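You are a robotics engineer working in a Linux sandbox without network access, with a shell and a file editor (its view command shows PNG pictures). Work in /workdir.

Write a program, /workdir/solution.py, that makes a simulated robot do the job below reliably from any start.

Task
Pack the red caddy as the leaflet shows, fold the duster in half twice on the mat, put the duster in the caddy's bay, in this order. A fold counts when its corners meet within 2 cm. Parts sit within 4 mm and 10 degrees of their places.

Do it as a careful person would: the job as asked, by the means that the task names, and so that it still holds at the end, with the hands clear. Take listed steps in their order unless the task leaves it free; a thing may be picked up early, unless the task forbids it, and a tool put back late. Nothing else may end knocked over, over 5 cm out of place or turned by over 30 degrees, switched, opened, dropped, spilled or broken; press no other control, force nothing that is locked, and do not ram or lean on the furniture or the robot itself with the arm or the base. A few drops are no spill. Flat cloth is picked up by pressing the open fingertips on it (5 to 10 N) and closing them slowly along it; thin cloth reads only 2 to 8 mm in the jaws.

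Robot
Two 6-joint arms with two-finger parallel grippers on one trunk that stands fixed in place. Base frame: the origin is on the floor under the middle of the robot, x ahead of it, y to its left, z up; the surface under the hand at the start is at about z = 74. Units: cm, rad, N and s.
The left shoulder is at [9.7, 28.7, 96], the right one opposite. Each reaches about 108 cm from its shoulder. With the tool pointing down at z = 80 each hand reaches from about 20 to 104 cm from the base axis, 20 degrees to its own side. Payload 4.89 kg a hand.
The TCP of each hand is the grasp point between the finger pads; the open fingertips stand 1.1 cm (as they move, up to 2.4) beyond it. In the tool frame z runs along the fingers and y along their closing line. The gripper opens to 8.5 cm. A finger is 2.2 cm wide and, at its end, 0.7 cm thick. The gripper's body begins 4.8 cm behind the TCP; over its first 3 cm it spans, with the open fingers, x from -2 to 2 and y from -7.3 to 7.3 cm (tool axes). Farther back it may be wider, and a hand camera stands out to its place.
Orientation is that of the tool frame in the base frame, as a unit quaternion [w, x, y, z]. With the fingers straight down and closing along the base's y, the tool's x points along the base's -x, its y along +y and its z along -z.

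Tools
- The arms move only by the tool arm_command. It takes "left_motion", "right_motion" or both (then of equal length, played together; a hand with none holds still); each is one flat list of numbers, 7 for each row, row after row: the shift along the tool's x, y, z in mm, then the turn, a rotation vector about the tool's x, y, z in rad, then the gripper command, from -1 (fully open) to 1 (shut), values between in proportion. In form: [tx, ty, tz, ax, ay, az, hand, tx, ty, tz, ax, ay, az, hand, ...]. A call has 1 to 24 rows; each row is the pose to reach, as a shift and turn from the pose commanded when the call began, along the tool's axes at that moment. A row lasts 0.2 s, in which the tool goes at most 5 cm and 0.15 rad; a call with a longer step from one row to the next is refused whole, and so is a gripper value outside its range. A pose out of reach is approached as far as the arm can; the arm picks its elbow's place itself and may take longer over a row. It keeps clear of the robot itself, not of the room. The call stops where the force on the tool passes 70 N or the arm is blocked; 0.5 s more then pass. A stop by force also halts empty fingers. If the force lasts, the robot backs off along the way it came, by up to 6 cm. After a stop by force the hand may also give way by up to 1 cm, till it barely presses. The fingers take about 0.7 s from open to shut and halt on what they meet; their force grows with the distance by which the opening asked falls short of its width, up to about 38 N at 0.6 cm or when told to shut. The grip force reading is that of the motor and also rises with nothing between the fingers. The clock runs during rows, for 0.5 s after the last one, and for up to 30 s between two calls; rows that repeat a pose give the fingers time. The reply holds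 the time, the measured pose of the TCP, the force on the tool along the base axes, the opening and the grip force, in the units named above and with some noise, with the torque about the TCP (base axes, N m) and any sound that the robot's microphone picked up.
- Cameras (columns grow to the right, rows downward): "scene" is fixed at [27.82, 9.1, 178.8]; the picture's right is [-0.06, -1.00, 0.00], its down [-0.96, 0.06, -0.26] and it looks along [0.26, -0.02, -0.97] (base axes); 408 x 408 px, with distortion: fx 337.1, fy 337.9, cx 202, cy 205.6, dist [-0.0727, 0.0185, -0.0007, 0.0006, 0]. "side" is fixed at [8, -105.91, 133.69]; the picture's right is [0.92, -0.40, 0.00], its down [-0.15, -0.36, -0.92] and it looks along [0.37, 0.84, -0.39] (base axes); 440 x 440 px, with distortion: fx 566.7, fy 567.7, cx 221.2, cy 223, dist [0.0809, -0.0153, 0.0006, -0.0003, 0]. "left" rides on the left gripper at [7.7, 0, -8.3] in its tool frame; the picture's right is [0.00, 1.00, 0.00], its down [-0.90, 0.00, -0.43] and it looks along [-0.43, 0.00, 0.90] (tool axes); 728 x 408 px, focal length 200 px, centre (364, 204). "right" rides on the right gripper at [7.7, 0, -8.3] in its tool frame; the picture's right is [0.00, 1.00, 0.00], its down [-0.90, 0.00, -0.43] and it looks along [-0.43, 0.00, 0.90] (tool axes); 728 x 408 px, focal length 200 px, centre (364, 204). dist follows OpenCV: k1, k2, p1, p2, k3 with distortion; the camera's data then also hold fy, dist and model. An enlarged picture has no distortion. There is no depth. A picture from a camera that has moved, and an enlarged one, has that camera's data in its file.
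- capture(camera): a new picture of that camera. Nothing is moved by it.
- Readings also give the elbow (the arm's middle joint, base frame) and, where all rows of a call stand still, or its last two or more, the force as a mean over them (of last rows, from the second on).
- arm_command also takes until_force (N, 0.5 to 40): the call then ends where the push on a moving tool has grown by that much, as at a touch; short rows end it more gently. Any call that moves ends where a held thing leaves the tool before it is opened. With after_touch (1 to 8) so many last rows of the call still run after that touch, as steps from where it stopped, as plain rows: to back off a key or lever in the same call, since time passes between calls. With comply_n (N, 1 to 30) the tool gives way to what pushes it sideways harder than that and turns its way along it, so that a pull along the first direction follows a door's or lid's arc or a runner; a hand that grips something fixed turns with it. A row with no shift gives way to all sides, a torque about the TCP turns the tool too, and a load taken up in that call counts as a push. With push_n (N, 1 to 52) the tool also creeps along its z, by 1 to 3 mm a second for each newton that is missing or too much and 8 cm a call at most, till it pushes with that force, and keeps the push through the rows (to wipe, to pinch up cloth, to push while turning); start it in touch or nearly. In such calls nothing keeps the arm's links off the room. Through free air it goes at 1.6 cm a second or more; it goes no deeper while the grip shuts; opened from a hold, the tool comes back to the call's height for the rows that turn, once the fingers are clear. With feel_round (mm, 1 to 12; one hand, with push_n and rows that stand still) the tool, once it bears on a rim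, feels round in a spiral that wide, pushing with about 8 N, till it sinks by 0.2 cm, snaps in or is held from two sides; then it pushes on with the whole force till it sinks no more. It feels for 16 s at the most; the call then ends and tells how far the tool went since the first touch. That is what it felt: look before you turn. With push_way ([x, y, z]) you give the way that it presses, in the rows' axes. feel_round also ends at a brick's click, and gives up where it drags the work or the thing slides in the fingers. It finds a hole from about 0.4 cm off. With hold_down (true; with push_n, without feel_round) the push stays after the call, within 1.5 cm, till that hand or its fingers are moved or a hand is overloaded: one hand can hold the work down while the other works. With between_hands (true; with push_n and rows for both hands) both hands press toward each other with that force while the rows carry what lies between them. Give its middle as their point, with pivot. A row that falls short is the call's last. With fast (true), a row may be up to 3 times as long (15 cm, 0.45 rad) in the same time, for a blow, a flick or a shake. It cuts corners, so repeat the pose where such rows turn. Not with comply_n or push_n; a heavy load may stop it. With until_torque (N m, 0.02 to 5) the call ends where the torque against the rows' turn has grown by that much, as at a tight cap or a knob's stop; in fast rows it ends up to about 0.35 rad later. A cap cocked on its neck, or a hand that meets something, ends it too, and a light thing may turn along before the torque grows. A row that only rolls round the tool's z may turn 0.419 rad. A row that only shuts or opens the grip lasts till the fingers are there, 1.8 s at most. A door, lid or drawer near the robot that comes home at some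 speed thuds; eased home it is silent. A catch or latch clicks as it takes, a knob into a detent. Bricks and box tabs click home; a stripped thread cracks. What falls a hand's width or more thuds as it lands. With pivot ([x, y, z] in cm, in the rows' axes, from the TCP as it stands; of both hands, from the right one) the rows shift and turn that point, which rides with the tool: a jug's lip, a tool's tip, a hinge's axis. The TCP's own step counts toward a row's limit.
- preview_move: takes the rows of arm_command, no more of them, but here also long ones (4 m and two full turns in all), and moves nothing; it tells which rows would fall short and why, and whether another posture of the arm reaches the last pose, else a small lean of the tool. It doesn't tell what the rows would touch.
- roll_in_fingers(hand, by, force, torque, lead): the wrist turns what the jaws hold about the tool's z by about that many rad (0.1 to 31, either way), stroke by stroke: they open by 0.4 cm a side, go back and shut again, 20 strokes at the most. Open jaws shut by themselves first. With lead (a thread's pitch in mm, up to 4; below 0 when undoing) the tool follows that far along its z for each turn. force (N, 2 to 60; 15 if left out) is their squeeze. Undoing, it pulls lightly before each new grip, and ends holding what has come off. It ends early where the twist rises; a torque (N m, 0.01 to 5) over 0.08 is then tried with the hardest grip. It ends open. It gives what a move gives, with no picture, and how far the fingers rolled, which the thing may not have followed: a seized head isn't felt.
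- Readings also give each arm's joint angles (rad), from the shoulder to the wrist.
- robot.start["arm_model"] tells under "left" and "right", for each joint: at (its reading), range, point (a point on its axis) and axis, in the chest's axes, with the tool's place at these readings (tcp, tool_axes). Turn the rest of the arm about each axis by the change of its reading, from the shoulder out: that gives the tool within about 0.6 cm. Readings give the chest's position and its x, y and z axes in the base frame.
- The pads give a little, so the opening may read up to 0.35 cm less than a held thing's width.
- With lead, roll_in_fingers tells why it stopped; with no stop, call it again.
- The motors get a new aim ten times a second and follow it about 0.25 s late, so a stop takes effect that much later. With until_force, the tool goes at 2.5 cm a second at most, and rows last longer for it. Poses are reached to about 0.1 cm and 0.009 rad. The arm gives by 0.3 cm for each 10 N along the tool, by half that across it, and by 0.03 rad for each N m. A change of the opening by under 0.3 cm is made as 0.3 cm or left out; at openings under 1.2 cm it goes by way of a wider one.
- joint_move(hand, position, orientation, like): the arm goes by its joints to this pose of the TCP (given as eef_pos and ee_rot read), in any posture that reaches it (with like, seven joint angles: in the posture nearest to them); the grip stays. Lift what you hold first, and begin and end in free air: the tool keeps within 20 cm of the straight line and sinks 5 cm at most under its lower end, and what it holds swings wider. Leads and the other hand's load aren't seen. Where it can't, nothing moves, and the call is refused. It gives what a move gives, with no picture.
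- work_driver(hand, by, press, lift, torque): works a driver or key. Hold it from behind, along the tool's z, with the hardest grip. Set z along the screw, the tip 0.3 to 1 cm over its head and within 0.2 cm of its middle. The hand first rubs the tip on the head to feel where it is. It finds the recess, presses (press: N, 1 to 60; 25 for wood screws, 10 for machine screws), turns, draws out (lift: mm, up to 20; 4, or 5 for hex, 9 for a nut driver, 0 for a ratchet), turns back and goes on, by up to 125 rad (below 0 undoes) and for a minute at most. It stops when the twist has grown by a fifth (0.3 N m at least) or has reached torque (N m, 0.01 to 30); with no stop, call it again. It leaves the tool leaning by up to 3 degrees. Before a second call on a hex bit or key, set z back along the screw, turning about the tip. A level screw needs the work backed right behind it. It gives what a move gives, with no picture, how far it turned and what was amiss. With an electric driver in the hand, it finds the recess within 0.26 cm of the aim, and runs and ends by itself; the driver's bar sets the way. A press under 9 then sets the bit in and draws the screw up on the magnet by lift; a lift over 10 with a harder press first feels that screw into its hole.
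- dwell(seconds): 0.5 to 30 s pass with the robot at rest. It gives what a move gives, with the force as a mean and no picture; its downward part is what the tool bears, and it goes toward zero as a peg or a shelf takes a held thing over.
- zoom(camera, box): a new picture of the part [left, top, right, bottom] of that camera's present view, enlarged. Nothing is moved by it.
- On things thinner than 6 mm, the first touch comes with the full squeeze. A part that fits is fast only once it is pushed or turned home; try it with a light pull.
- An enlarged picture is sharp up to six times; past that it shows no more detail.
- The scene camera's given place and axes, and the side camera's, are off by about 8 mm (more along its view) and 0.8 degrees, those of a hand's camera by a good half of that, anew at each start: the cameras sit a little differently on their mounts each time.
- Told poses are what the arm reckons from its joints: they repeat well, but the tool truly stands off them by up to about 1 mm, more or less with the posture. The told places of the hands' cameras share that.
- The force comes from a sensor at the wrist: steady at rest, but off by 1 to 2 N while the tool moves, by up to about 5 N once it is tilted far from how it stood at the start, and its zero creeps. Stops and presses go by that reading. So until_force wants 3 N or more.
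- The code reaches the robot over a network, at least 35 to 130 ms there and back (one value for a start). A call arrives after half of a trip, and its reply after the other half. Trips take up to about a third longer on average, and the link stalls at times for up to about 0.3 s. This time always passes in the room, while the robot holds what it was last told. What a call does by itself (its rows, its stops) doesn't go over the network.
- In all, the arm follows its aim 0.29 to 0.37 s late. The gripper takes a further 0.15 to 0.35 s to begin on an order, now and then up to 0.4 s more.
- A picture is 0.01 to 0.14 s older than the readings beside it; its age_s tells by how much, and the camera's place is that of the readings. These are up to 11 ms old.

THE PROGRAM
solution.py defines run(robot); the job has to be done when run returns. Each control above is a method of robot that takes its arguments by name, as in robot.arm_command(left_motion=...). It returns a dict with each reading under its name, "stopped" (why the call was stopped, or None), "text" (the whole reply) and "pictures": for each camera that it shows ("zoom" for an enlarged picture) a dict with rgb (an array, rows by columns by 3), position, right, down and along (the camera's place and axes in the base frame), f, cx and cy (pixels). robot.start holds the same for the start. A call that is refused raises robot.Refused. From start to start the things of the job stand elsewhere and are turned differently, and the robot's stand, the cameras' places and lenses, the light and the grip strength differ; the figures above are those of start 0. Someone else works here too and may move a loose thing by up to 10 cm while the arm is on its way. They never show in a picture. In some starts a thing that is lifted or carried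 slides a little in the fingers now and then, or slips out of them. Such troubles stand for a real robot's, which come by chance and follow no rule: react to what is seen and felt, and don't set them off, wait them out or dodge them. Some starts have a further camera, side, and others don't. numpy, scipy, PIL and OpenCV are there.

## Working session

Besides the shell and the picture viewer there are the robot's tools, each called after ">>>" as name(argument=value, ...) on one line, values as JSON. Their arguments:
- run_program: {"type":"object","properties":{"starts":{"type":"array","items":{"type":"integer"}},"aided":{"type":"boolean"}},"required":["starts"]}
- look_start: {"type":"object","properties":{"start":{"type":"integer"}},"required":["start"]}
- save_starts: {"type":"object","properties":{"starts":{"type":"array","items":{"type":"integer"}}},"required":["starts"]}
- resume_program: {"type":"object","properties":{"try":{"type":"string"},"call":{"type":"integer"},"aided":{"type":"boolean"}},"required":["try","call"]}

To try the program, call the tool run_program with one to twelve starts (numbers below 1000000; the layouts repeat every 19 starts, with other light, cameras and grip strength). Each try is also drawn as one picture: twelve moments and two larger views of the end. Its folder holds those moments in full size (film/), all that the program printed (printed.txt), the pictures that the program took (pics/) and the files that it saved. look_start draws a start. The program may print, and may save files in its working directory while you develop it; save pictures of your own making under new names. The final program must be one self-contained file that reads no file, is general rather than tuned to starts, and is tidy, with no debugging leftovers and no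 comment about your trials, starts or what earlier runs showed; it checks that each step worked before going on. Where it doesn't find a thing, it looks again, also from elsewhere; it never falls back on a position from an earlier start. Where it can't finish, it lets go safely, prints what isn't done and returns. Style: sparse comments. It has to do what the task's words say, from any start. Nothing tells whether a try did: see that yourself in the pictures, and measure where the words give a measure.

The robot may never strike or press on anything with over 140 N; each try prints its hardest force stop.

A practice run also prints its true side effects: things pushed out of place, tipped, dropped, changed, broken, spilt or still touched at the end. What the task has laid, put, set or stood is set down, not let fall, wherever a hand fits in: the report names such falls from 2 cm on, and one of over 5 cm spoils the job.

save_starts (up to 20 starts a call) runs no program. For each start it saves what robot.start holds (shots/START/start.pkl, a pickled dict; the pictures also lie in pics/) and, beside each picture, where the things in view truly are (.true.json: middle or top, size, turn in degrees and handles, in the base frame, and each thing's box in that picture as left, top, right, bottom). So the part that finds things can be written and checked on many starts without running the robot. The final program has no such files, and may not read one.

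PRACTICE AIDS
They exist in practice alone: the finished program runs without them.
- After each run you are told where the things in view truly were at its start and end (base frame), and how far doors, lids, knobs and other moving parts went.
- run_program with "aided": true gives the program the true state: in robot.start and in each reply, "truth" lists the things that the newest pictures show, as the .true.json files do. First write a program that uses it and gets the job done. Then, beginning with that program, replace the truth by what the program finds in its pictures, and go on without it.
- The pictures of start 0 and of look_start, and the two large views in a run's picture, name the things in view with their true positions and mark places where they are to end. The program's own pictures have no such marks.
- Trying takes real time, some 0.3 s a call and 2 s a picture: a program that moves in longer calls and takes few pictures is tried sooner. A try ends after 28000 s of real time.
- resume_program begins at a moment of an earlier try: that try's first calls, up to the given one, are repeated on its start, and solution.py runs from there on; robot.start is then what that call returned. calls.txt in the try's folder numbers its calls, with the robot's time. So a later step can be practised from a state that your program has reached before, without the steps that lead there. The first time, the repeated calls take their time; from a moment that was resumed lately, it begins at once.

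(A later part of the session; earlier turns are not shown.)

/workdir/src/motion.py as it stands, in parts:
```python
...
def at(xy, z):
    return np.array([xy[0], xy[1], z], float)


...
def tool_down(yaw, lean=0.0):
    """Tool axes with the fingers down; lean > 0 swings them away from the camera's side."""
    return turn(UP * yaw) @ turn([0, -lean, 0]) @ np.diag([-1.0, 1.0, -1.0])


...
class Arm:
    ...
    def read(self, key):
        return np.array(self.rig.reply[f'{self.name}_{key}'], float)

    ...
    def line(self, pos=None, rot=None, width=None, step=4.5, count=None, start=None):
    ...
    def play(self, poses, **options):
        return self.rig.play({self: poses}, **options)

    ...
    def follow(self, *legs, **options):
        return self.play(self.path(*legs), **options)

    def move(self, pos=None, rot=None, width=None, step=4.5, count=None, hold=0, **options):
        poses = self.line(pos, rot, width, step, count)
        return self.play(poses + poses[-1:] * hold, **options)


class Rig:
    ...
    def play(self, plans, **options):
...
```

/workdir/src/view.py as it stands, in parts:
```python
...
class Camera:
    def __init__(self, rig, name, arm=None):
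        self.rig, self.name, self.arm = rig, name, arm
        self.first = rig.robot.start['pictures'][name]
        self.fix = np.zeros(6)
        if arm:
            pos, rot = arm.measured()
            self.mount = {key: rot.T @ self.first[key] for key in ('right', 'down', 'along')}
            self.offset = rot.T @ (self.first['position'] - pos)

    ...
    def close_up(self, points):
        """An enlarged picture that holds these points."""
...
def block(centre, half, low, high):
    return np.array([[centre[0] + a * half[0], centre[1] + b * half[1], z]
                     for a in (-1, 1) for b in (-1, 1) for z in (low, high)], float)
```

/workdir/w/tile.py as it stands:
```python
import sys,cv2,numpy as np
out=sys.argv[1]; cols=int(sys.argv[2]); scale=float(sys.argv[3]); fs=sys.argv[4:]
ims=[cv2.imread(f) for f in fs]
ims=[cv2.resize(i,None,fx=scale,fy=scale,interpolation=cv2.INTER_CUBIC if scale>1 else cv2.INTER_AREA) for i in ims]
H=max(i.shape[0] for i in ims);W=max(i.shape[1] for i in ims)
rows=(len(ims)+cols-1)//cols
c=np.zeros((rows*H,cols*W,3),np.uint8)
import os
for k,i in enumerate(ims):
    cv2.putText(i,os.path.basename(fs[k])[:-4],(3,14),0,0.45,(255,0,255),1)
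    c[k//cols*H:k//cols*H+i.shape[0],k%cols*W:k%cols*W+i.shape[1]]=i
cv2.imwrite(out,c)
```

>>> run_program(starts=[0,5], aided=true)

```text
start 0: the program ran to its end; ended at 178 s after 123 calls; force stops 0; side effects: none; picture: runs/004_start0/film.png
truly, at the start (base frame, cm): breakdown caddy middle [56.3, -24.0, 75.3], turned -90.0 degrees; chain lube can middle [66.0, -3.5, 79.4], turned -90.0 degrees; brake fluid bottle middle [66.0, 18.5, 78.4], turned -90.0 degrees; bulb carton middle [66.0, 7.5, 77.3], turned -90.0 degrees; patch tin middle [55.5, 7.5, 75.7], turned -90.0 degrees; fuse carton middle [45.5, -3.5, 75.6], turned -90.0 degrees; tape roll middle [55.5, 18.5, 75.4], turned -90.0 degrees; spark plug carton middle [55.5, -3.5, 75.6], turned -90.0 degrees; box spanner middle [45.5, 12.5, 75.5], turned -90.0 degrees; duster middle [71.2, 39.6, 75.9], its own corners [[62.3, 42.9, 74.5], [66.5, 39.5, 74.1], [67.9, 34.3, 75.4], [75.4, 49.8, 74.1]], 27% lying open; mat top [55.5, 7.5, 74.5], turned -90.0 degrees; caddy's bay top [47.7, -23.9, 74.3], turned -90.0 degrees; rubber mat middle [55.5, 7.5, 74.2], turned -90.0 degrees; leaflet middle [85.9, 1.3, 87.3], turned -90.0 degrees
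truly, at the end (base frame, cm): breakdown caddy middle [56.4, -24.2, 75.3], turned -90.0 degrees; chain lube can middle [71.0, -18.1, 80.3], turned -90.0 degrees; brake fluid bottle middle [70.9, -24.3, 79.3], turned -90.0 degrees; bulb carton middle [70.9, -30.5, 78.2], turned -90.0 degrees; patch tin middle [64.9, -18.2, 76.6], turned -90.0 degrees; fuse carton middle [64.9, -24.5, 76.5], turned -90.0 degrees; tape roll middle [64.8, -30.4, 76.3], turned -90.0 degrees; spark plug carton middle [58.5, -18.8, 77.5], turned -88.0 degrees; box spanner middle [59.5, -29.0, 76.4], turned -90.0 degrees; duster middle [71.2, 39.6, 75.9], its own corners [[62.3, 42.9, 74.5], [66.5, 39.5, 74.1], [67.9, 34.3, 75.4], [75.4, 49.8, 74.1]], 27% lying open; mat top [55.5, 7.5, 74.5], turned -90.0 degrees; caddy's bay top [47.8, -24.1, 74.3], turned -90.0 degrees
3, -24.35, 78.77] [0.2, -0.2, 0.4] 2.59 104.3
{'name': 'fuse carton', 'centre': [64.9, -24.3, 76.5], 'size': [2.6, 4.0, 2.2], 'yaw': -90.0, 'tilt': 0, 'foot_top_z': [75.4, 77.6]}
patch tin grip  [55.57, 7.51, 77.54] [-0.4, 0.8, 0.4] 5.0 114.5
over {'name': 'patch tin', 'centre': [64.8, -18.0, 81.6], 'size': [5.0, 5.0, 2.4], 'yaw': -90.0, 'tilt': 0, 'foot_top_z': [80.4, 82.9]}  [64.87, -18.04, 83.48] [0.5, 0.5, -1.1] 5.0 118.5
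(array([ 5.63612761e+01, -2.40997479e+01, -2.74040614e-03]), np.float64(0.038316120019700195))
above [ 64.89 -18.06  79.82]  [64.91, -18.08, 79.79] [0.3, 0.3, 0.3] 5.0 120.2
touch 0.16 stopped in row 7 (ri [64.93, -18.07, 78.53] [0.5, 1.0, 0.3] 5.0 122.4
{'name': 'patch tin', 'centre': [64.9, -18.1, 76.6], 'size': [5.0, 5.0, 2.4], 'yaw': -90.0, 'tilt': 0, 'foot_top_z': [75.4, 77.8]}
box spanner grip  [45.46, 12.5, 77.54] [0.2, 0.3, 0.1] 1.96 133.2
over {'name': 'box spanner', 'centre': [59.3, -29.1, 81.5], 'size': [7.6, 2.3, 2.0], 'yaw': -90.0, 'tilt': 0, 'foot_top_z': [80.5, 82.5]}  [59.27, -29.05, 83.55] [0.7, 0.1, -1.0] 1.96 137.8
(array([ 5.65285557e+01, -2.40115743e+01,  2.66315627e-02]), np.float64(0.6047289942958121))
above [ 59.61 -28.83  79.9 ]  [59.61, -28.83, 79.87] [0.6, -0.2, -0.4] 1.96 139.5
touch 0.36 stopped in row 7 (ri [59.5, -28.83, 78.81] [0.1, 0.0, -0.4] 1.96 141.4
{'name': 'box spanner', 'centre': [59.5, -28.9, 76.4], 'size': [7.6, 2.3, 2.0], 'yaw': -90.0, 'tilt': 3, 'foot_top_z': [75.4, 77.5]}
spark plug carton grip  [55.36, -3.55, 78.07] [0.0, -0.3, 0.5] 2.18 150.6
over {'name': 'spark plug carton', 'centre': [59.3, -19.3, 81.4], 'size': [8.0, 2.2, 2.2], 'yaw': -88.0, 'tilt': 0, 'foot_top_z': [80.3, 82.6]}  [59.28, -19.36, 83.88] [0.7, 0.4, -0.1] 2.18 154.0
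None
above [ 59.3  -19.32  80.1 ]  [59.28, -19.33, 80.24] [0.4, 0.7, -0.3] 2.18 155.6
touch 1.33 stopped in row 3 (ri [59.3, -19.35, 79.98] [0.2, 0.4, 0.7] 2.18 156.8
0.2, 0.09, 0.01]
right_opening: 2.18
right_finger_force: 37.9
right_joint angles: [0.173, 0.485, 0.0, 1.934, 2.419, 1.559, -1.435]
right_elbow: [25.4, -37.91, 133.59]
right joints allow a turn about the tool's z of: [4.363, -1.571]
the right tool went since the first touch: [-0.81, 0.49, 0.01]
chest position: [0.01, 0.0, 96.01]
chest axes: [[1.0, 0.0, 0.0002], [0.0, 1.0, 0.0], [-0.0002, 0.0, 1.0]]
felt 1.3  [58.48, -18.87, 79.95] [0.1, -3.0, 7.2] 2.18 170.3
{'name': 'spark plug carton', 'centre': [58.5, -18.8, 77.5], 'size': [8.0, 2.2, 2.2], 'yaw': -88.0, 'tilt': 0, 'foot_top_z': [76.4, 78.6]}

start 5: the program ran to its end; ended at 198 s after 124 calls; force stops 0; side effects: none; picture: runs/004_start5/film.png
truly, at the start (base frame, cm): breakdown caddy middle [60.2, -28.7, 75.3], turned -90.0 degrees; chain lube can middle [71.0, -8.5, 79.4], turned -90.0 degrees; brake fluid bottle middle [71.0, 13.5, 78.4], turned -90.0 degrees; bulb carton middle [71.0, 2.5, 77.3], turned -90.0 degrees; patch tin middle [60.5, 2.5, 75.7], turned -90.0 degrees; fuse carton middle [50.5, -8.5, 75.6], turned -90.0 degrees; tape roll middle [60.5, 13.5, 75.4], turned -90.0 degrees; spark plug carton middle [60.5, -8.5, 75.6], turned -90.0 degrees; box spanner middle [50.5, 7.5, 75.5], turned -90.0 degrees; duster middle [76.6, 35.6, 75.8], its own corners [[68.4, 39.9, 76.0], [74.2, 35.1, 74.1], [72.6, 29.3, 75.3], [81.1, 46.1, 74.0]], 29% lying open; mat top [60.5, 2.5, 74.5], turned -90.0 degrees; caddy's bay top [51.6, -28.7, 74.3], turned -90.0 degrees; rubber mat middle [60.5, 2.5, 74.2],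 turned -90.0 degrees; leaflet middle [91.2, -1.6, 87.3], turned -85.0 degrees
truly, at the end (base frame, cm): breakdown caddy middle [60.1, -28.7, 75.3], turned -90.0 degrees; chain lube can middle [70.9, -8.5, 79.4], turned -83.0 degrees; brake fluid bottle middle [74.8, -28.6, 79.3], turned -90.0 degrees; bulb carton middle [74.7, -34.7, 78.2], turned -90.0 degrees; patch tin middle [68.7, -22.4, 76.6], turned -90.0 degrees; fuse carton middle [68.8, -28.8, 76.5], turned -90.0 degrees; tape roll middle [68.8, -34.7, 76.3], turned -101.0 degrees; spark plug carton middle [53.5, -10.9, 75.6], turned -92.0 degrees; box spanner middle [63.2, -30.7, 77.2], turned -91.0 degrees; duster middle [76.6, 35.6, 75.8], its own corners [[68.4, 39.9, 76.0], [74.2, 35.1, 74.1], [72.6, 29.3, 75.3], [81.1, 46.1, 74.0]], 29% lying open; mat top [60.5, 2.5, 74.5], turned -90.0 degrees; caddy's bay top [51.5, -28.7, 74.3], turned -90.0 degrees
', 'centre': [68.9, -28.8, 76.5], 'size': [2.6, 4.0, 2.2], 'yaw': -90.0, 'tilt': 0, 'foot_top_z': [75.4, 77.6]}
patch tin grip  [60.56, 2.49, 77.45] [0.7, -0.1, 0.3] 5.0 126.7
over {'name': 'patch tin', 'centre': [68.8, -22.4, 81.7], 'size': [5.0, 5.0, 2.4], 'yaw': -90.0, 'tilt': 0, 'foot_top_z': [80.5, 82.9]}  [68.83, -22.45, 83.49] [0.7, -0.3, -0.1] 5.0 130.7
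(array([ 6.02661127e+01, -2.84573598e+01, -3.31938685e-03]), np.float64(0.13152170212498393))
above [ 68.8  -22.43  79.82]  [68.83, -22.42, 79.76] [0.2, -0.1, -0.1] 5.0 132.6
touch 0.06 stopped in row 7 (ri [68.83, -22.43, 78.43] [0.7, -0.4, 0.7] 5.0 134.7
{'name': 'patch tin', 'centre': [68.8, -22.4, 76.6], 'size': [5.0, 5.0, 2.4], 'yaw': -90.0, 'tilt': 0, 'foot_top_z': [75.4, 77.8]}
box spanner grip  [50.57, 7.54, 77.58] [0.4, 0.0, 0.4] 1.94 145.8
over {'name': 'box spanner', 'centre': [63.2, -33.4, 81.5], 'size': [7.6, 2.3, 2.0], 'yaw': -90.0, 'tilt': 0, 'foot_top_z': [80.5, 82.5]}  [63.19, -33.34, 83.6] [0.5, -0.2, 0.3] 1.94 150.6
(array([ 6.05462277e+01, -2.55631745e+01,  3.00629651e-02]), np.float64(0.6458849811731806))
above [ 63.64 -30.37  79.9 ]  [63.6, -30.34, 79.89] [0.5, -0.4, -0.5] 1.94 152.7
touch 1.04 stopped in row 4 (ri [63.61, -30.35, 79.49] [0.4, -0.2, 0.9] 1.94 154.1
1, -0.02]
right_opening: 1.94
right_finger_force: 42.7
right_joint angles: [-0.033, 0.515, 0.0, 1.904, 2.421, 1.567, -1.548]
right_elbow: [26.92, -41.99, 133.01]
right joints allow a turn about the tool's z of: [4.538, -1.396]
the right tool went since the first touch: [-0.32, -0.06, -0.02]
chest position: [-0.01, -0.01, 96.03]
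chest axes: [[1.0, 0.0, 0.0002], [0.0, 1.0, 0.0], [-0.0002, 0.0, 1.0]]
felt 0.99  [63.3, -30.41, 79.44] [1.0, -2.3, 7.4] 1.94 171.5
{'name': 'box spanner', 'centre': [63.2, -30.7, 77.2], 'size': [7.6, 2.3, 2.0], 'yaw': -91.0, 'tilt': 12, 'foot_top_z': [75.4, 78.9]}
spark plug carton grip  [60.1, -8.47, 77.36] [0.5, -0.5, 0.6] 0.0 181.6
over {'name': 'spark plug carton', 'centre': [53.5, -10.9, 75.6], 'size': [8.0, 2.2, 2.2], 'yaw': -92.0, 'tilt': 0, 'foot_top_z': [74.5, 76.7]}  [63.12, -20.79, 83.42] [0.4, 0.0, 0.5] 0.0 185.1
(array([ 6.01917211e+01, -2.85948595e+01, -2.18729309e-02]), np.float64(0.3476717065211954))
above [ 63.19 -24.04  80.1 ]  [63.04, -23.99, 79.73] [0.7, -0.5, 0.4] 0.0 187.0
touch -0.3  [63.09, -23.98, 78.01] [0.7, -0.4, 0.8] 0.0 189.2
{'name': 'spark plug carton', 'centre': [53.5, -10.9, 75.6], 'size': [8.0, 2.2, 2.2], 'yaw': -92.0, 'tilt': 0, 'foot_top_z': [74.5, 76.7]}
```

```bash
cd /workdir; for d in $(ls -d runs/* | tail -2); do echo $d; cut -c1-300 $d/printed.txt; tail -1 $d/calls.txt; done
```

```text
runs/004_start0
[ 5.62959516e+01 -2.40544552e+01 -4.61791462e-03] [ 0.00451525 -0.00461349 -0.01421083  0.01561222  0.36377403  1.10925367] 0.016806759730777276
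bulb carton grip  [65.95, 7.48, 79.76] [0.2, 0.7, -0.2] 3.51 19.6
over {'name': 'bulb carton', 'centre': [70.9, -30.3, 83.3], 'size': [3.6, 3.6, 5.6], 'yaw': -90.0, 'tilt': 0, 'foot_top_z': [80.5, 86.1]}  [70.83, -30.34, 85.83] [0.5, -0.3, 0.1] 3.51 24.1
(array([ 5.62258822e+01, -2.40918194e+01, -4.92132464e-03]), np.float64(0.021702705033595282))
above [ 70.79 -30.38  82.14]  [70.79, -30.36, 82.13] [0.3, 0.1, 0.1] 3.51 26.0
touch -0.03 stopped in row 7 (ri [70.8, -30.37, 80.66] [0.2, 0.7, 1.5] 3.51 28.1
{'name': 'bulb carton', 'centre': [70.8, -30.4, 78.2], 'size': [3.6, 3.6, 5.6], 'yaw': -90.0, 'tilt': 0, 'foot_top_z': [75.4, 81.0]}
brake fluid bottle grip  [66.02, 18.51, 80.18] [0.8, -0.2, 0.4] 4.4 38.9
over {'name': 'brake fluid bottle', 'centre': [70.8, -24.2, 84.3], 'size': [4.4, 2.8, 7.8], 'yaw': -90.0, 'tilt': 0, 'foot_top_z': [80.4, 88.2]}  [70.75, -24.17, 86.08] [0.4, 0.6, -0.7] 4.4 43.5
(array([ 5.63013073e+01, -2.41389277e+01, -3.11381499e-03]), np.float64(0.036413095657415795))
above [ 70.85 -24.18  82.43]  [70.89, -24.17, 82.41] [0.9, 0.7, -0.4] 4.4 45.4
touch 0.13 stopped in row 7 (ri [70.89, -24.17, 81.11] [0.4, -0.1, 0.2] 4.4 47.6
{'name': 'brake fluid bottle', 'centre': [70.9, -24.2, 79.3], 'size': [4.4, 2.8, 7.8], 'yaw': -90.0, 'tilt': 0, 'foot_top_z': [75.4, 83.2]}
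chain lube can grip  [65.87, -3.55, 81.84] [0.0, -0.5, 0.4] 3.48 57.1
over {'name': 'chain lube can', 'centre': [70.9, -18.0, 85.4], 'size': [3.5, 3.5, 9.8], 'yaw': -90.0, 'tilt': 0, 'foot_top_z': [80.5, 90.3]}  [70.76, -18.01, 87.8] [0.1, 0.4, -0.4] 3.48 60.6
(array([ 5.63812240e+01, -2.41626234e+01, -3.99687423e-03]), np.float64(0.029541632384585848))
above [ 70.92 -18.01  84.15]  [70.82, -18.01, 84.1] [0.5, -0.1, -1.0] 3.48 62.4
touch 0.02 stopped in row 7 (ri [70.83, -18.0, 82.72] [0.2, 0.4, 1.3] 3.48 64.5
{'name': 'chain lube can', 'centre': [70.9, -18.0, 80.3], 'size': [3.5, 3.5, 9.8], 'yaw': -90.0, 'tilt': 0, 'foot_top_z': [75.4, 85.2]}
tape roll grip  [55.65, 18.51, 77.41] [0.4, 0.0, 0.6] 4.22 74.9
over {'name': 'tape roll', 'centre': [64.8, -30.5, 81.5], 'size': [4.2, 4.2, 1.9], 'yaw': -90.0, 'tilt': 0, 'foot_top_z': [80.5, 82.4]}  [64.92, -30.47, 83.44] [0.2, -0.3, 0.1] 4.22 80.0
(array([ 5.62575704e+01, -2.40082381e+01, -4.31772268e-03]), np.float64(0.02731456633800544))
above [ 64.8  -30.31  79.81]  [64.78, -30.33, 79.8] [0.4, -0.3, -0.2] 4.22 81.8
touch 0.93 stopped in row 4 (ri [64.8, -30.35, 79.29] [0.4, -0.4, -0.1] 4.22 83.2
71, -0.023]
right_elbow: [28.5, -41.92, 132.08]
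right joints allow a turn about the tool's z of: [2.967, -2.967]
the right tool went since the first touch: [0.15, 0.04, -0.61]
chest position: [0.02, 0.0, 96.01]
chest axes: [[1.0, 0.0, 0.0], [0.0, 1.0, 0.0], [0.0, 0.0, 1.0]]
stopped in row 3 (right hand): it sank and bears again, or is held from two sides; the commanded pose is now the measured one
felt 0.25 stopped in row 3 (ri [64.99, -30.29, 78.61] [0.8, -0.5, 0.6] 4.22 86.8
{'name': 'tape roll', 'centre': [64.8, -30.3, 76.3], 'size': [4.2, 4.2, 1.9], 'yaw': -90.0, 'tilt': 0, 'foot_top_z': [75.4, 77.3]}
fuse carton grip  [45.49, -3.56, 77.76] [0.3, -0.4, 0.0] 2.59 96.4
over {'name': 'fuse carton', 'centre': [64.8, -24.4, 81.6], 'size': [2.6, 4.0, 2.2], 'yaw': -90.0, 'tilt': 0, 'foot_top_z': [80.5, 82.7]}  [64.82, -24.36, 83.72] [0.6, 0.0, 0.0] 2.59 100.4
(array([ 5.63070543e+01, -2.40639969e+01, -4.05881046e-03]), np.float64(0.028985046032373063))
above [ 64.85 -24.35  80.08]  [64.86, -24.35, 80.04] [-0.1, 0.0, 0.0] 2.59 102.2
touch 0.14 stopped in row 7 (ri [64.83, -24.35, 78.77] [0.2, -0.2, 0.4] 2.59 104.3
{'name': 'fuse carton', 'centre': [64.9, -24.3, 76.5], 'size': [2.6, 4.0, 2.2], 'yaw': -90.0, 'tilt': 0, 'foot_top_z': [75.4, 77.6]}
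patch tin grip  [55.57, 7.51, 77.54] [-0.4, 0.8, 0.4] 5.0 114.5
over {'name': 'patch tin', 'centre': [64.8, -18.0, 81.6], 'size': [5.0, 5.0, 2.4], 'yaw': -90.0, 'tilt': 0, 'foot_top_z': [80.4, 82.9]}  [64.87, -18.04, 83.48] [0.5, 0.5, -1.1] 5.0 118.5
(array([ 5.63612761e+01, -2.40997479e+01, -2.74040614e-03]), np.float64(0.038316120019700195))
above [ 64.89 -18.06  79.82]  [64.91, -18.08, 79.79] [0.3, 0.3, 0.3] 5.0 120.2
touch 0.16 stopped in row 7 (ri [64.93, -18.07, 78.53] [0.5, 1.0, 0.3] 5.0 122.4
{'name': 'patch tin', 'centre': [64.9, -18.1, 76.6], 'size': [5.0, 5.0, 2.4], 'yaw': -90.0, 'tilt': 0, 'foot_top_z': [75.4, 77.8]}
box spanner grip  [45.46, 12.5, 77.54] [0.2, 0.3, 0.1] 1.96 133.2
over {'name': 'box spanner', 'centre': [59.3, -29.1, 81.5], 'size': [7.6, 2.3, 2.0], 'yaw': -90.0, 'tilt': 0, 'foot_top_z': [80.5, 82.5]}  [59.27, -29.05, 83.55] [0.7, 0.1, -1.0] 1.96 137.8
(array([ 5.65285557e+01, -2.40115743e+01,  2.66315627e-02]), np.float64(0.6047289942958121))
above [ 59.61 -28.83  79.9 ]  [59.61, -28.83, 79.87] [0.6, -0.2, -0.4] 1.96 139.5
touch 0.36 stopped in row 7 (ri [59.5, -28.83, 78.81] [0.1, 0.0, -0.4] 1.96 141.4
{'name': 'box spanner', 'centre': [59.5, -28.9, 76.4], 'size': [7.6, 2.3, 2.0], 'yaw': -90.0, 'tilt': 3, 'foot_top_z': [75.4, 77.5]}
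spark plug carton grip  [55.36, -3.55, 78.07] [0.0, -0.3, 0.5] 2.18 150.6
over {'name': 'spark plug carton', 'centre': [59.3, -19.3, 81.4], 'size': [8.0, 2.2, 2.2], 'yaw': -88.0, 'tilt': 0, 'foot_top_z': [80.3, 82.6]}  [59.28, -19.36, 83.88] [0.7, 0.4, -0.1] 2.18 154.0
None
above [ 59.3  -19.32  80.1 ]  [59.28, -19.33, 80.24] [0.4, 0.7, -0.3] 2.18 155.6
touch 1.33 stopped in row 3 (ri [59.3, -19.35, 79.98] [0.2, 0.4, 0.7] 2.18 156.8
0.2, 0.09, 0.01]
right_opening: 2.18
right_finger_force: 37.9
right_joint angles: [0.173, 0.485, 0.0, 1.934, 2.419, 1.559, -1.435]
right_elbow: [25.4, -37.91, 133.59]
right joints allow a turn about the tool's z of: [4.363, -1.571]
the right tool went since the first touch: [-0.81, 0.49, 0.01]
chest position: [0.01, 0.0, 96.01]
chest axes: [[1.0, 0.0, 0.0002], [0.0, 1.0, 0.0], [-0.0002, 0.0, 1.0]]
felt 1.3  [58.48, -18.87, 79.95] [0.1, -3.0, 7.2] 2.18 170.3
{'name': 'spark plug carton', 'centre': [58.5, -18.8, 77.5], 'size': [8.0, 2.2, 2.2], 'yaw': -88.0, 'tilt': 0, 'foot_top_z': [76.4, 78.6]}
123 178.3 s zoom
runs/004_start5
[ 6.02678611e+01 -2.84188173e+01 -5.55605897e-03] [ 0.01111006  0.00507424  0.00696775 -0.32029027  0.0033393  -0.10675889] 0.0210013369605615
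bulb carton grip  [70.99, 2.49, 79.84] [-0.2, 0.0, 2.6] 3.49 21.0
over {'name': 'bulb carton', 'centre': [74.8, -34.8, 83.0], 'size': [3.6, 3.6, 5.6], 'yaw': -90.0, 'tilt': 0, 'foot_top_z': [80.2, 85.8]}  [74.82, -34.75, 85.84] [-0.2, -0.3, -0.2] 3.49 25.6
(array([ 6.02596293e+01, -2.83901200e+01, -5.11023891e-03]), np.float64(0.037339465104492486))
above [ 74.82 -34.68  82.14]  [74.82, -34.74, 82.13] [0.6, -0.3, 0.0] 3.49 27.6
touch 0.34 stopped in row 7 (ri [74.82, -34.73, 81.03] [0.5, -0.1, 0.4] 3.49 29.6
{'name': 'bulb carton', 'centre': [74.8, -34.8, 78.2], 'size': [3.6, 3.6, 5.6], 'yaw': -90.0, 'tilt': 0, 'foot_top_z': [75.4, 81.0]}
brake fluid bottle grip  [70.92, 13.48, 80.1] [0.2, -0.4, 2.8] 4.39 41.7
over {'name': 'brake fluid bottle', 'centre': [74.8, -28.5, 84.3], 'size': [4.4, 2.8, 7.8], 'yaw': -90.0, 'tilt': 0, 'foot_top_z': [80.4, 88.2]}  [74.75, -28.44, 86.04] [0.5, -0.1, -0.6] 4.39 46.5
(array([ 6.02793342e+01, -2.84306555e+01, -5.32741825e-03]), np.float64(0.0690791388175519))
above [ 74.83 -28.51  82.43]  [74.79, -28.45, 82.43] [0.6, 0.1, -0.5] 4.39 48.4
touch 1.06 stopped in row 4 (ri [74.8, -28.44, 82.04] [0.9, -0.3, 0.5] 4.39 49.9
right_elbow: [33.29, -41.32, 128.59]
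right joints allow a turn about the tool's z of: [2.967, -2.967]
the right tool went since the first touch: [-0.01, -0.13, -0.99]
chest position: [-0.0, -0.01, 96.03]
chest axes: [[1.0, 0.0, 0.0001], [0.0, 1.0, 0.0], [-0.0001, 0.0, 1.0]]
stopped in row 3 (right hand): it sank and bears again, or is held from two sides; the commanded pose is now the measured one
felt 0.05 stopped in row 3 (ri [74.8, -28.61, 81.03] [0.1, 0.1, 1.6] 4.39 54.1
{'name': 'brake fluid bottle', 'centre': [74.8, -28.6, 79.3], 'size': [4.4, 2.8, 7.8], 'yaw': -90.0, 'tilt': 0, 'foot_top_z': [75.4, 83.2]}
chain lube can grip  [71.02, -8.52, 81.82] [0.5, 0.3, 1.1] 3.49 65.0
over {'name': 'chain lube can', 'centre': [70.9, -8.5, 79.4], 'size': [3.5, 3.5, 9.8], 'yaw': -83.0, 'tilt': 0, 'foot_top_z': [74.5, 84.3]} stopped in row 2 (ri [70.99, -8.49, 92.73] [0.7, -0.4, -0.2] 0.0 67.1
(array([ 6.01817186e+01, -2.85048859e+01, -4.08840364e-03]), np.float64(0.017896749577438253))
above [ 74.72 -22.35  84.15]  [74.72, -22.36, 84.12] [0.2, 0.3, 0.6] 0.0 70.4
touch -0.3  [74.74, -22.36, 82.4] [0.2, 0.1, 0.2] 0.0 72.5
{'name': 'chain lube can', 'centre': [70.9, -8.5, 79.4], 'size': [3.5, 3.5, 9.8], 'yaw': -83.0, 'tilt': 0, 'foot_top_z': [74.5, 84.3]}
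tape roll grip  [60.48, 13.54, 77.51] [0.3, -0.3, 0.6] 4.21 83.9
over {'name': 'tape roll', 'centre': [68.7, -34.9, 81.4], 'size': [4.2, 4.2, 1.9], 'yaw': -100.0, 'tilt': 0, 'foot_top_z': [80.5, 82.4]}  [68.75, -34.84, 83.46] [0.5, -0.5, 0.2] 4.1 88.9
(array([ 6.02950391e+01, -2.83993115e+01, -4.88722234e-03]), np.float64(0.026275549778410234))
above [ 68.83 -34.7   79.81]  [68.85, -34.71, 79.82] [0.0, -0.3, 0.1] 4.1 90.8
touch 0.19 stopped in row 7 (ri [68.87, -34.7, 78.55] [0.1, -0.1, 1.1] 4.1 92.9
{'name': 'tape roll', 'centre': [68.9, -34.7, 76.3], 'size': [4.2, 4.2, 1.9], 'yaw': -101.0, 'tilt': 0, 'foot_top_z': [75.4, 77.3]}
fuse carton grip  [50.4, -8.57, 77.92] [0.4, 0.1, 0.0] 2.59 103.7
over {'name': 'fuse carton', 'centre': [68.9, -28.7, 81.5], 'size': [2.6, 4.0, 2.2], 'yaw': -90.0, 'tilt': 0, 'foot_top_z': [80.3, 82.6]}  [68.85, -28.67, 83.75] [0.2, 0.3, -0.1] 2.59 108.0
(array([ 6.02737120e+01, -2.84314026e+01, -4.59986849e-03]), np.float64(0.03313405441938))
above [ 68.81 -28.72  80.08]  [68.81, -28.68, 80.13] [0.6, -0.5, 0.1] 2.59 109.8
touch 1.18 stopped in row 4 (ri [68.81, -28.68, 79.81] [0.8, -0.3, 0.9] 2.59 111.2
, -0.007]
right_elbow: [30.89, -41.5, 130.51]
right joints allow a turn about the tool's z of: [2.967, -2.967]
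the right tool went since the first touch: [0.02, -0.12, -1.0]
chest position: [-0.0, -0.01, 96.03]
chest axes: [[1.0, 0.0, 0.0], [0.0, 1.0, 0.0], [0.0, 0.0, 1.0]]
stopped in row 3 (right hand): it sank and bears again, or is held from two sides; the commanded pose is now the measured one
felt 0.18 stopped in row 3 (ri [68.81, -28.81, 78.81] [0.0, 0.5, 0.9] 2.59 115.9
{'name': 'fuse carton', 'centre': [68.9, -28.8, 76.5], 'size': [2.6, 4.0, 2.2], 'yaw': -90.0, 'tilt': 0, 'foot_top_z': [75.4, 77.6]}
patch tin grip  [60.56, 2.49, 77.45] [0.7, -0.1, 0.3] 5.0 126.7
over {'name': 'patch tin', 'centre': [68.8, -22.4, 81.7], 'size': [5.0, 5.0, 2.4], 'yaw': -90.0, 'tilt': 0, 'foot_top_z': [80.5, 82.9]}  [68.83, -22.45, 83.49] [0.7, -0.3, -0.1] 5.0 130.7
(array([ 6.02661127e+01, -2.84573598e+01, -3.31938685e-03]), np.float64(0.13152170212498393))
above [ 68.8  -22.43  79.82]  [68.83, -22.42, 79.76] [0.2, -0.1, -0.1] 5.0 132.6
touch 0.06 stopped in row 7 (ri [68.83, -22.43, 78.43] [0.7, -0.4, 0.7] 5.0 134.7
{'name': 'patch tin', 'centre': [68.8, -22.4, 76.6], 'size': [5.0, 5.0, 2.4], 'yaw': -90.0, 'tilt': 0, 'foot_top_z': [75.4, 77.8]}
box spanner grip  [50.57, 7.54, 77.58] [0.4, 0.0, 0.4] 1.94 145.8
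over {'name': 'box spanner', 'centre': [63.2, -33.4, 81.5], 'size': [7.6, 2.3, 2.0], 'yaw': -90.0, 'tilt': 0, 'foot_top_z': [80.5, 82.5]}  [63.19, -33.34, 83.6] [0.5, -0.2, 0.3] 1.94 150.6
(array([ 6.05462277e+01, -2.55631745e+01,  3.00629651e-02]), np.float64(0.6458849811731806))
above [ 63.64 -30.37  79.9 ]  [63.6, -30.34, 79.89] [0.5, -0.4, -0.5] 1.94 152.7
touch 1.04 stopped in row 4 (ri [63.61, -30.35, 79.49] [0.4, -0.2, 0.9] 1.94 154.1
1, -0.02]
right_opening: 1.94
right_finger_force: 42.7
right_joint angles: [-0.033, 0.515, 0.0, 1.904, 2.421, 1.567, -1.548]
right_elbow: [26.92, -41.99, 133.01]
right joints allow a turn about the tool's z of: [4.538, -1.396]
the right tool went since the first touch: [-0.32, -0.06, -0.02]
chest position: [-0.01, -0.01, 96.03]
chest axes: [[1.0, 0.0, 0.0002], [0.0, 1.0, 0.0], [-0.0002, 0.0, 1.0]]
felt 0.99  [63.3, -30.41, 79.44] [1.0, -2.3, 7.4] 1.94 171.5
{'name': 'box spanner', 'centre': [63.2, -30.7, 77.2], 'size': [7.6, 2.3, 2.0], 'yaw': -91.0, 'tilt': 12, 'foot_top_z': [75.4, 78.9]}
spark plug carton grip  [60.1, -8.47, 77.36] [0.5, -0.5, 0.6] 0.0 181.6
over {'name': 'spark plug carton', 'centre': [53.5, -10.9, 75.6], 'size': [8.0, 2.2, 2.2], 'yaw': -92.0, 'tilt': 0, 'foot_top_z': [74.5, 76.7]}  [63.12, -20.79, 83.42] [0.4, 0.0, 0.5] 0.0 185.1
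(array([ 6.01917211e+01, -2.85948595e+01, -2.18729309e-02]), np.float64(0.3476717065211954))
above [ 63.19 -24.04  80.1 ]  [63.04, -23.99, 79.73] [0.7, -0.5, 0.4] 0.0 187.0
touch -0.3  [63.09, -23.98, 78.01] [0.7, -0.4, 0.8] 0.0 189.2
{'name': 'spark plug carton', 'centre': [53.5, -10.9, 75.6], 'size': [8.0, 2.2, 2.2], 'yaw': -92.0, 'tilt': 0, 'foot_top_z': [74.5, 76.7]}
124 198.3 s zoom
```

```bash
cd /workdir; d=runs/004_start0/pics; python3 w/tile.py w/a.png 4 0.6 $(ls $d/*zoom.png | tail -33 | head -32)
```

```text
(no output)
```

View /workdir/w/a.png

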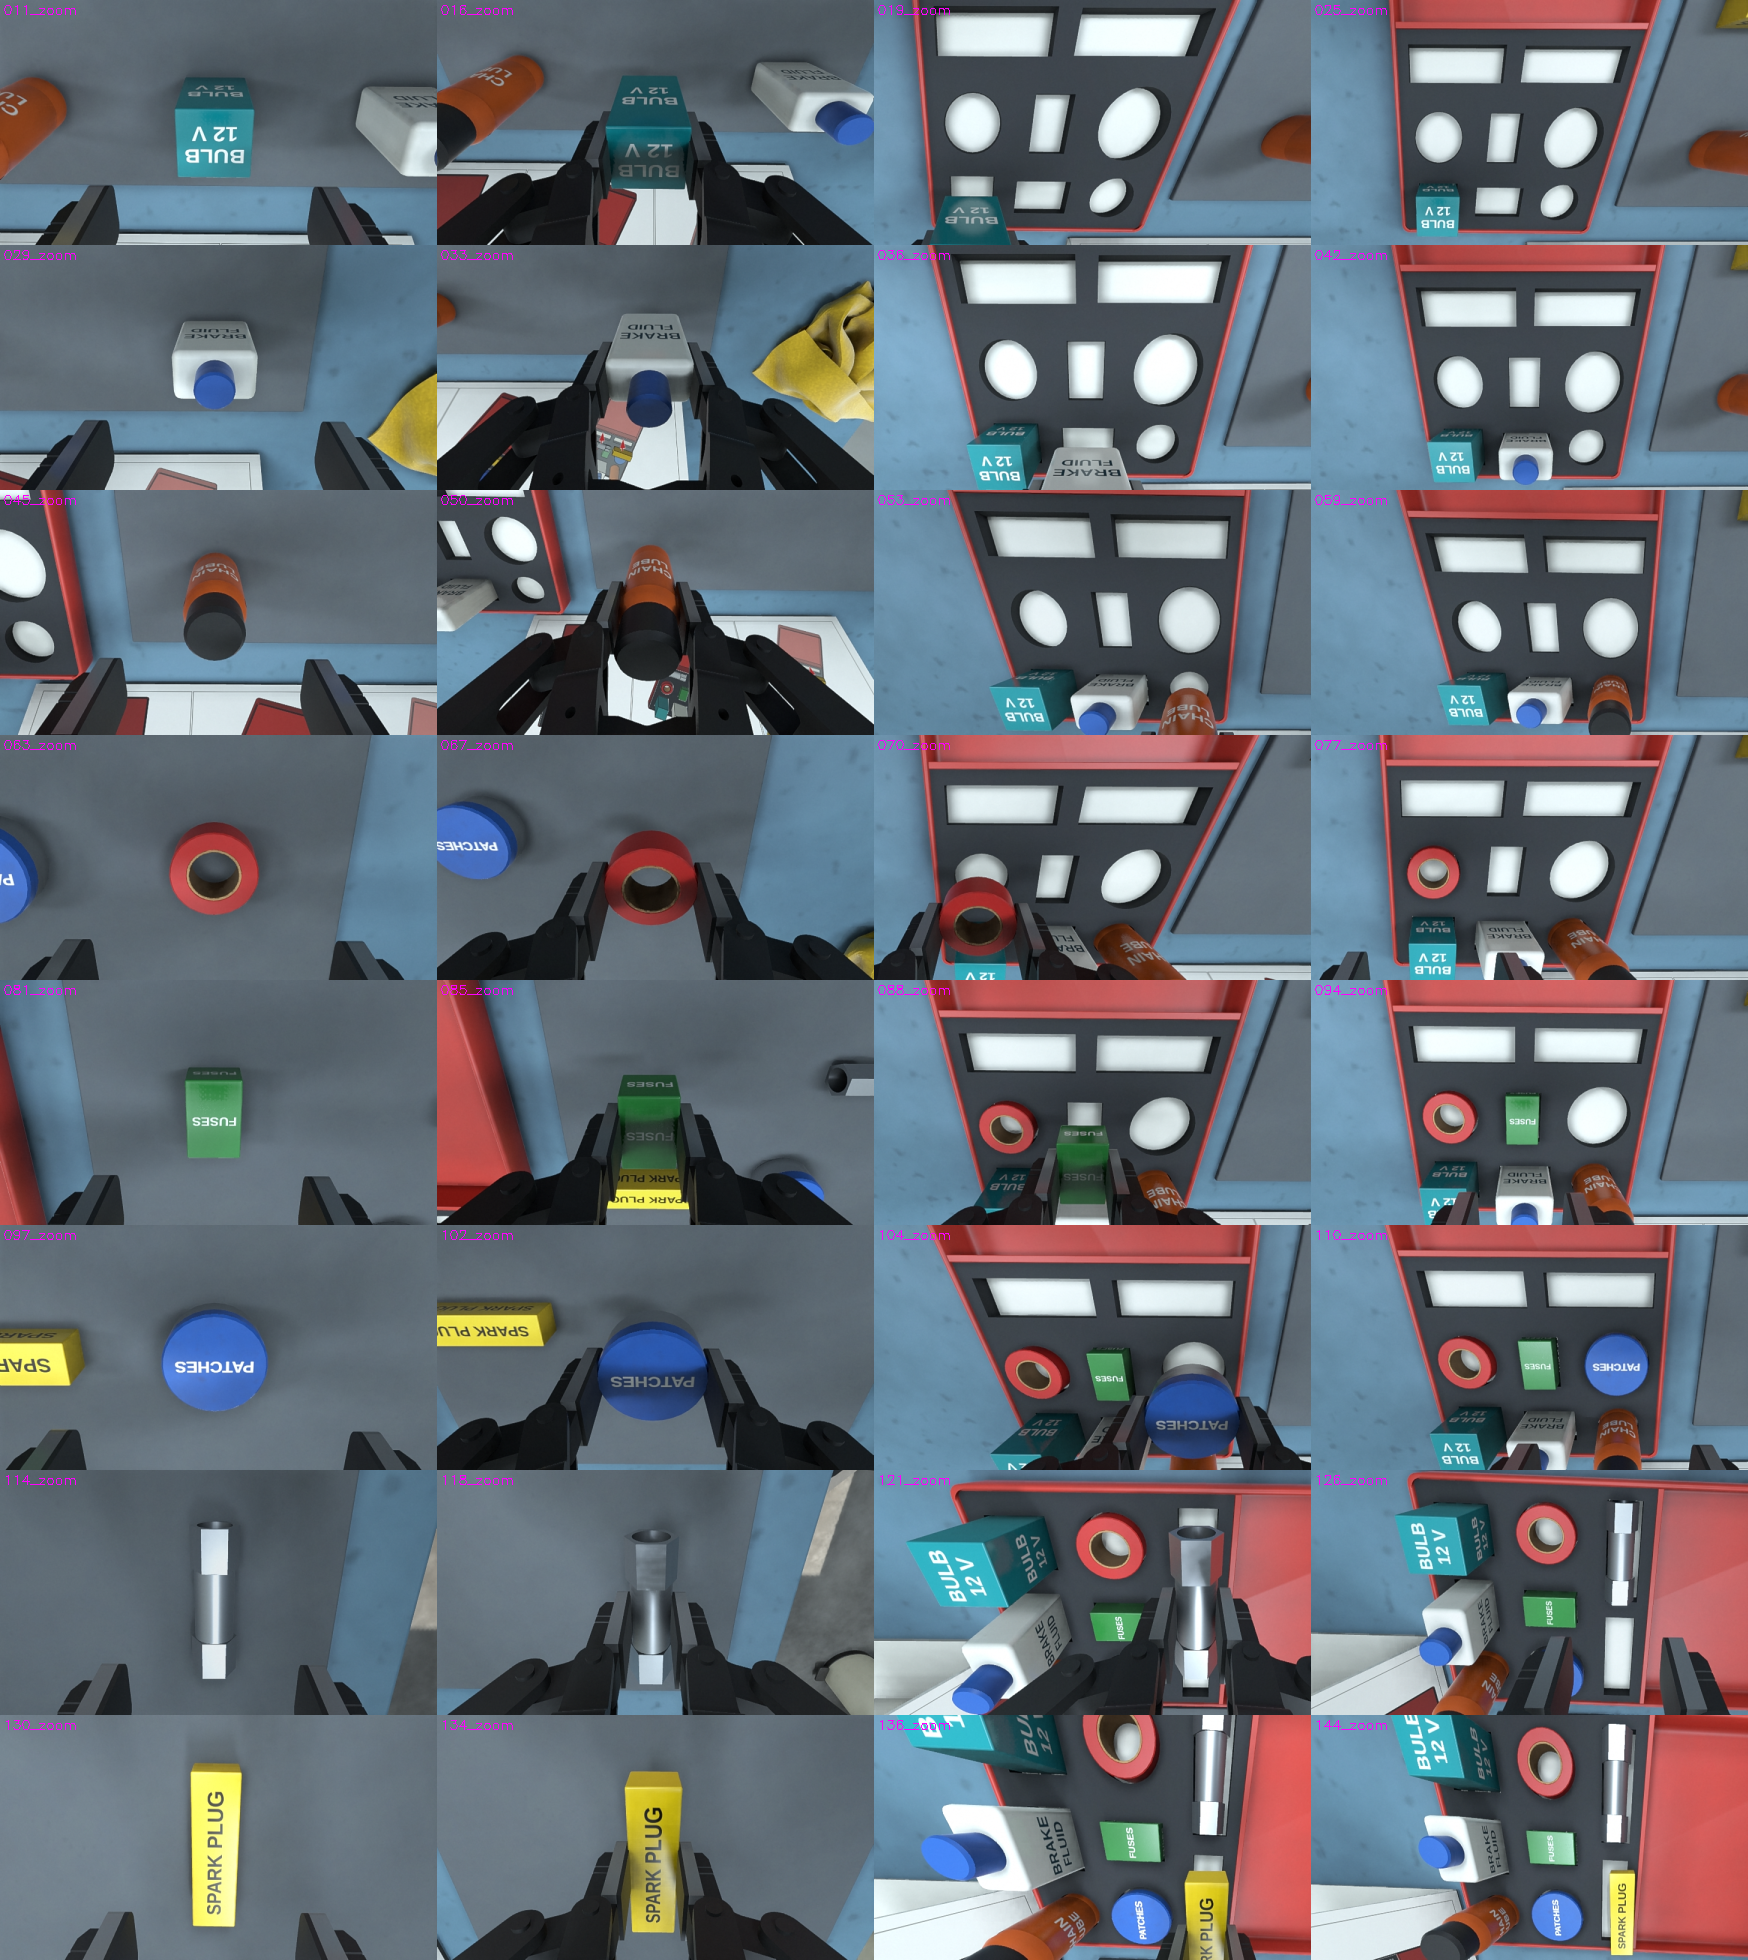

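```bash
cd /workdir; cat > src/explib.py <<'E'

class X:
    def __init__(s,robot):
        s.robot=robot; s.rig=Rig(robot); s.L=s.rig.left; s.R=s.rig.right
        s.scene=Camera(s.rig,'scene'); s.side=Camera(s.rig,'side')
    def duster(s):
        for t in s.rig.reply['truth']:
            if t['name']=='duster': return t
    def corners(s): return np.array(s.duster()['own_corners'])
    def show(s,tag,a=None):
        d=s.duster() or {}
        print(tag,'t',s.rig.reply['clock'],d.get('own_corners'),d.get('lies_open'),*([(s.rig.reply['stopped'] or '')[:15],a.read('eef_pos'),'F',a.read('contact_force'),'w',a.opening] if a else []))
    def pinch(s,a,xy,R,z0,w=4,push=6,high=6):
        a.follow(dict(pos=at(xy,z0+high+2.3),rot=R,width=w),dict(pos=at(xy,z0+3.5),step=2))
        a.move(at(xy,z0+1.5),step=0.4,until_force=3)
        s.show('touch',a)
        a.play(a.line(count=2)+a.line(width=0,count=10)+[(a.pos,a.rot,0)]*2,push_n=push)
        s.show('pinch',a)
E
cat > src/exp3.py <<'E'

def run(robot):
    print(list(robot.start['pictures']), 'arm_model' in robot.start)
    x=X(robot); L,R=x.L,x.R
    c=x.corners()[3]
    x.pinch(L,c[:2]+[0,-2.5],tool_down(0),74,w=3)
    L.move(at(L.pos,90),step=2); x.show('lift',L)
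    L.move([60,15,125],step=3); L.move(count=8); x.show('hang',L)
    box=block((60,15),(15,15),78,127)
    x.side.close_up(box); x.scene.close_up(block((60,15),(15,15),78,110))
    R.move([55,-22,105],tool_down(np.pi/2,1.1)); robot.capture(camera='right')
    R.move([45,-45,105],tool_down(0))
    L.move([55.5,-8,120],step=3); L.move(count=5)
    L.follow(dict(pos=[55.5,-8,116],step=2),dict(pos=[55.5,20,84],step=2),dict(pos=[55.5,30,78],step=2)); x.show('laid',L)
    L.move(width=4,hold=3); L.move([55,45,100])
    x.show('free',L)
    x.scene.close_up(block((56,10),(26,26),74,76)); x.side.close_up(block((56,10),(20,26),74,76))
E
python3 - <<'E'
s=open('/workdir/src/view.py').read()
s=s.replace("        self.first = rig.robot.start['pictures'][name]\n","        self.first = rig.robot.start['pictures'].get(name) or rig.robot.capture(camera=name)['pictures'][name]\n")
open('/workdir/src/view.py','w').write(s)
E
cat src/motion.py src/view.py src/things.py src/explib.py src/exp3.py > solution.py
```

```text
(no output)
```

>>> resume_program(try="004_start0", call=123, aided=true)

```text
start 0: the program ran to its end; ended at 221 s after 21 calls; force stops 0; side effects: none; picture: runs/005_start0/film.png
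truly, at the start (base frame, cm): breakdown caddy middle [56.3, -24.0, 75.3], turned -90.0 degrees; chain lube can middle [66.0, -3.5, 79.4], turned -90.0 degrees; brake fluid bottle middle [66.0, 18.5, 78.4], turned -90.0 degrees; bulb carton middle [66.0, 7.5, 77.3], turned -90.0 degrees; patch tin middle [55.5, 7.5, 75.7], turned -90.0 degrees; fuse carton middle [45.5, -3.5, 75.6], turned -90.0 degrees; tape roll middle [55.5, 18.5, 75.4], turned -90.0 degrees; spark plug carton middle [55.5, -3.5, 75.6], turned -90.0 degrees; box spanner middle [45.5, 12.5, 75.5], turned -90.0 degrees; duster middle [71.2, 39.6, 75.9], its own corners [[62.3, 42.9, 74.5], [66.5, 39.5, 74.1], [67.9, 34.3, 75.4], [75.4, 49.8, 74.1]], 27% lying open; mat top [55.5, 7.5, 74.5], turned -90.0 degrees; caddy's bay top [47.7, -23.9, 74.3], turned -90.0 degrees; rubber mat middle [55.5, 7.5, 74.2], turned -90.0 degrees; leaflet middle [85.9, 1.3, 87.3], turned -90.0 degrees
truly, at the end (base frame, cm): breakdown caddy middle [56.4, -24.2, 75.3], turned -90.0 degrees; chain lube can middle [71.0, -18.1, 80.3], turned -90.0 degrees; brake fluid bottle middle [70.9, -24.3, 79.3], turned -90.0 degrees; bulb carton middle [70.9, -30.5, 78.2], turned -90.0 degrees; patch tin middle [64.9, -18.2, 76.6], turned -90.0 degrees; fuse carton middle [64.9, -24.5, 76.5], turned -90.0 degrees; tape roll middle [64.8, -30.4, 76.3], turned -90.0 degrees; spark plug carton middle [58.5, -18.8, 77.5], turned -88.0 degrees; box spanner middle [59.5, -29.0, 76.4], turned -90.0 degrees; duster middle [54.8, 16.5, 75.5], its own corners [[52.0, 11.5, 74.6], [56.5, 1.8, 77.3], [61.7, 10.3, 74.6], [55.1, 26.6, 74.4]], 49% lying open; mat top [55.5, 7.5, 74.5], turned -90.0 degrees; caddy's bay top [47.8,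 -24.1, 74.3], turned -90.0 degrees
['zoom'] True
touch t 183.1 [[62.3, 42.9, 74.5], [66.5, 39.5, 74.1], [67.9, 34.6, 75.7], [73.9, 51.1, 74.0]] 0.29 stopped in row  [75.4  47.25 76.58] F [-0.7 -0.3  1.6] w 3.03
pinch t 187.2 [[62.3, 42.7, 74.6], [66.6, 39.5, 74.1], [68.2, 34.4, 75.8], [74.4, 49.8, 74.2]] 0.27  [75.41 47.29 76.61] F [-1.3 -0.3  6.3] w 0.18
lift t 189.2 [[61.5, 42.0, 74.2], [66.6, 39.5, 74.1], [71.1, 35.1, 75.2], [75.1, 48.0, 83.5]] 0.28  [75.36 47.31 89.74] F [ 0.   0.2 -0.8] w 0.18
hang t 195.6 [[57.2, 20.4, 102.0], [60.1, 12.9, 91.8], [64.7, 12.9, 102.0], [59.4, 15.8, 118.5]] 0.15  [ 59.73  15.09 124.71] F [-0.7 -0.1 -0.8] w 0.18
laid t 216.5 [[52.0, 11.5, 74.6], [56.5, 1.8, 77.3], [61.7, 10.3, 74.6], [55.3, 27.0, 74.4]] 0.48  [55.41 30.05 77.7 ] F [-0.8 -0.7 -0.4] w 0.18
free t 220.4 [[52.0, 11.5, 74.6], [56.5, 1.8, 77.3], [61.7, 10.3, 74.6], [55.1, 26.6, 74.4]] 0.49  [54.89 45.07 99.67] F [-0.1 -0.4 -1. ] w 4.0
```

```bash
cd /workdir; d=$(ls -d runs/* | tail -1); echo $d; ls $d/pics
```

```text
runs/005_start0
148_zoom.json
148_zoom.png
149_scene.json
149_scene.png
150_side.json
150_side.png
158_zoom.json
158_zoom.png
159_zoom.json
159_zoom.png
162_right.json
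162_right.png
171_zoom.json
171_zoom.png
172_zoom.json
172_zoom.png
```

```bash
cd /workdir; d=runs/005_start0/pics; python3 w/tile.py w/a.png 3 1 $d/158_zoom.png $d/159_zoom.png $d/162_right.png $d/171_zoom.png $d/172_zoom.png $d/149_scene.png; tail -28 runs/005_start0/calls.txt | head -8
```

```text
117 170.3 s arm_command
118 172.0 s arm_command
119 173.3 s arm_command
120 173.3 s zoom
121 176.4 s arm_command
122 178.2 s arm_command
123 178.3 s zoom
124 178.4 s capture
```

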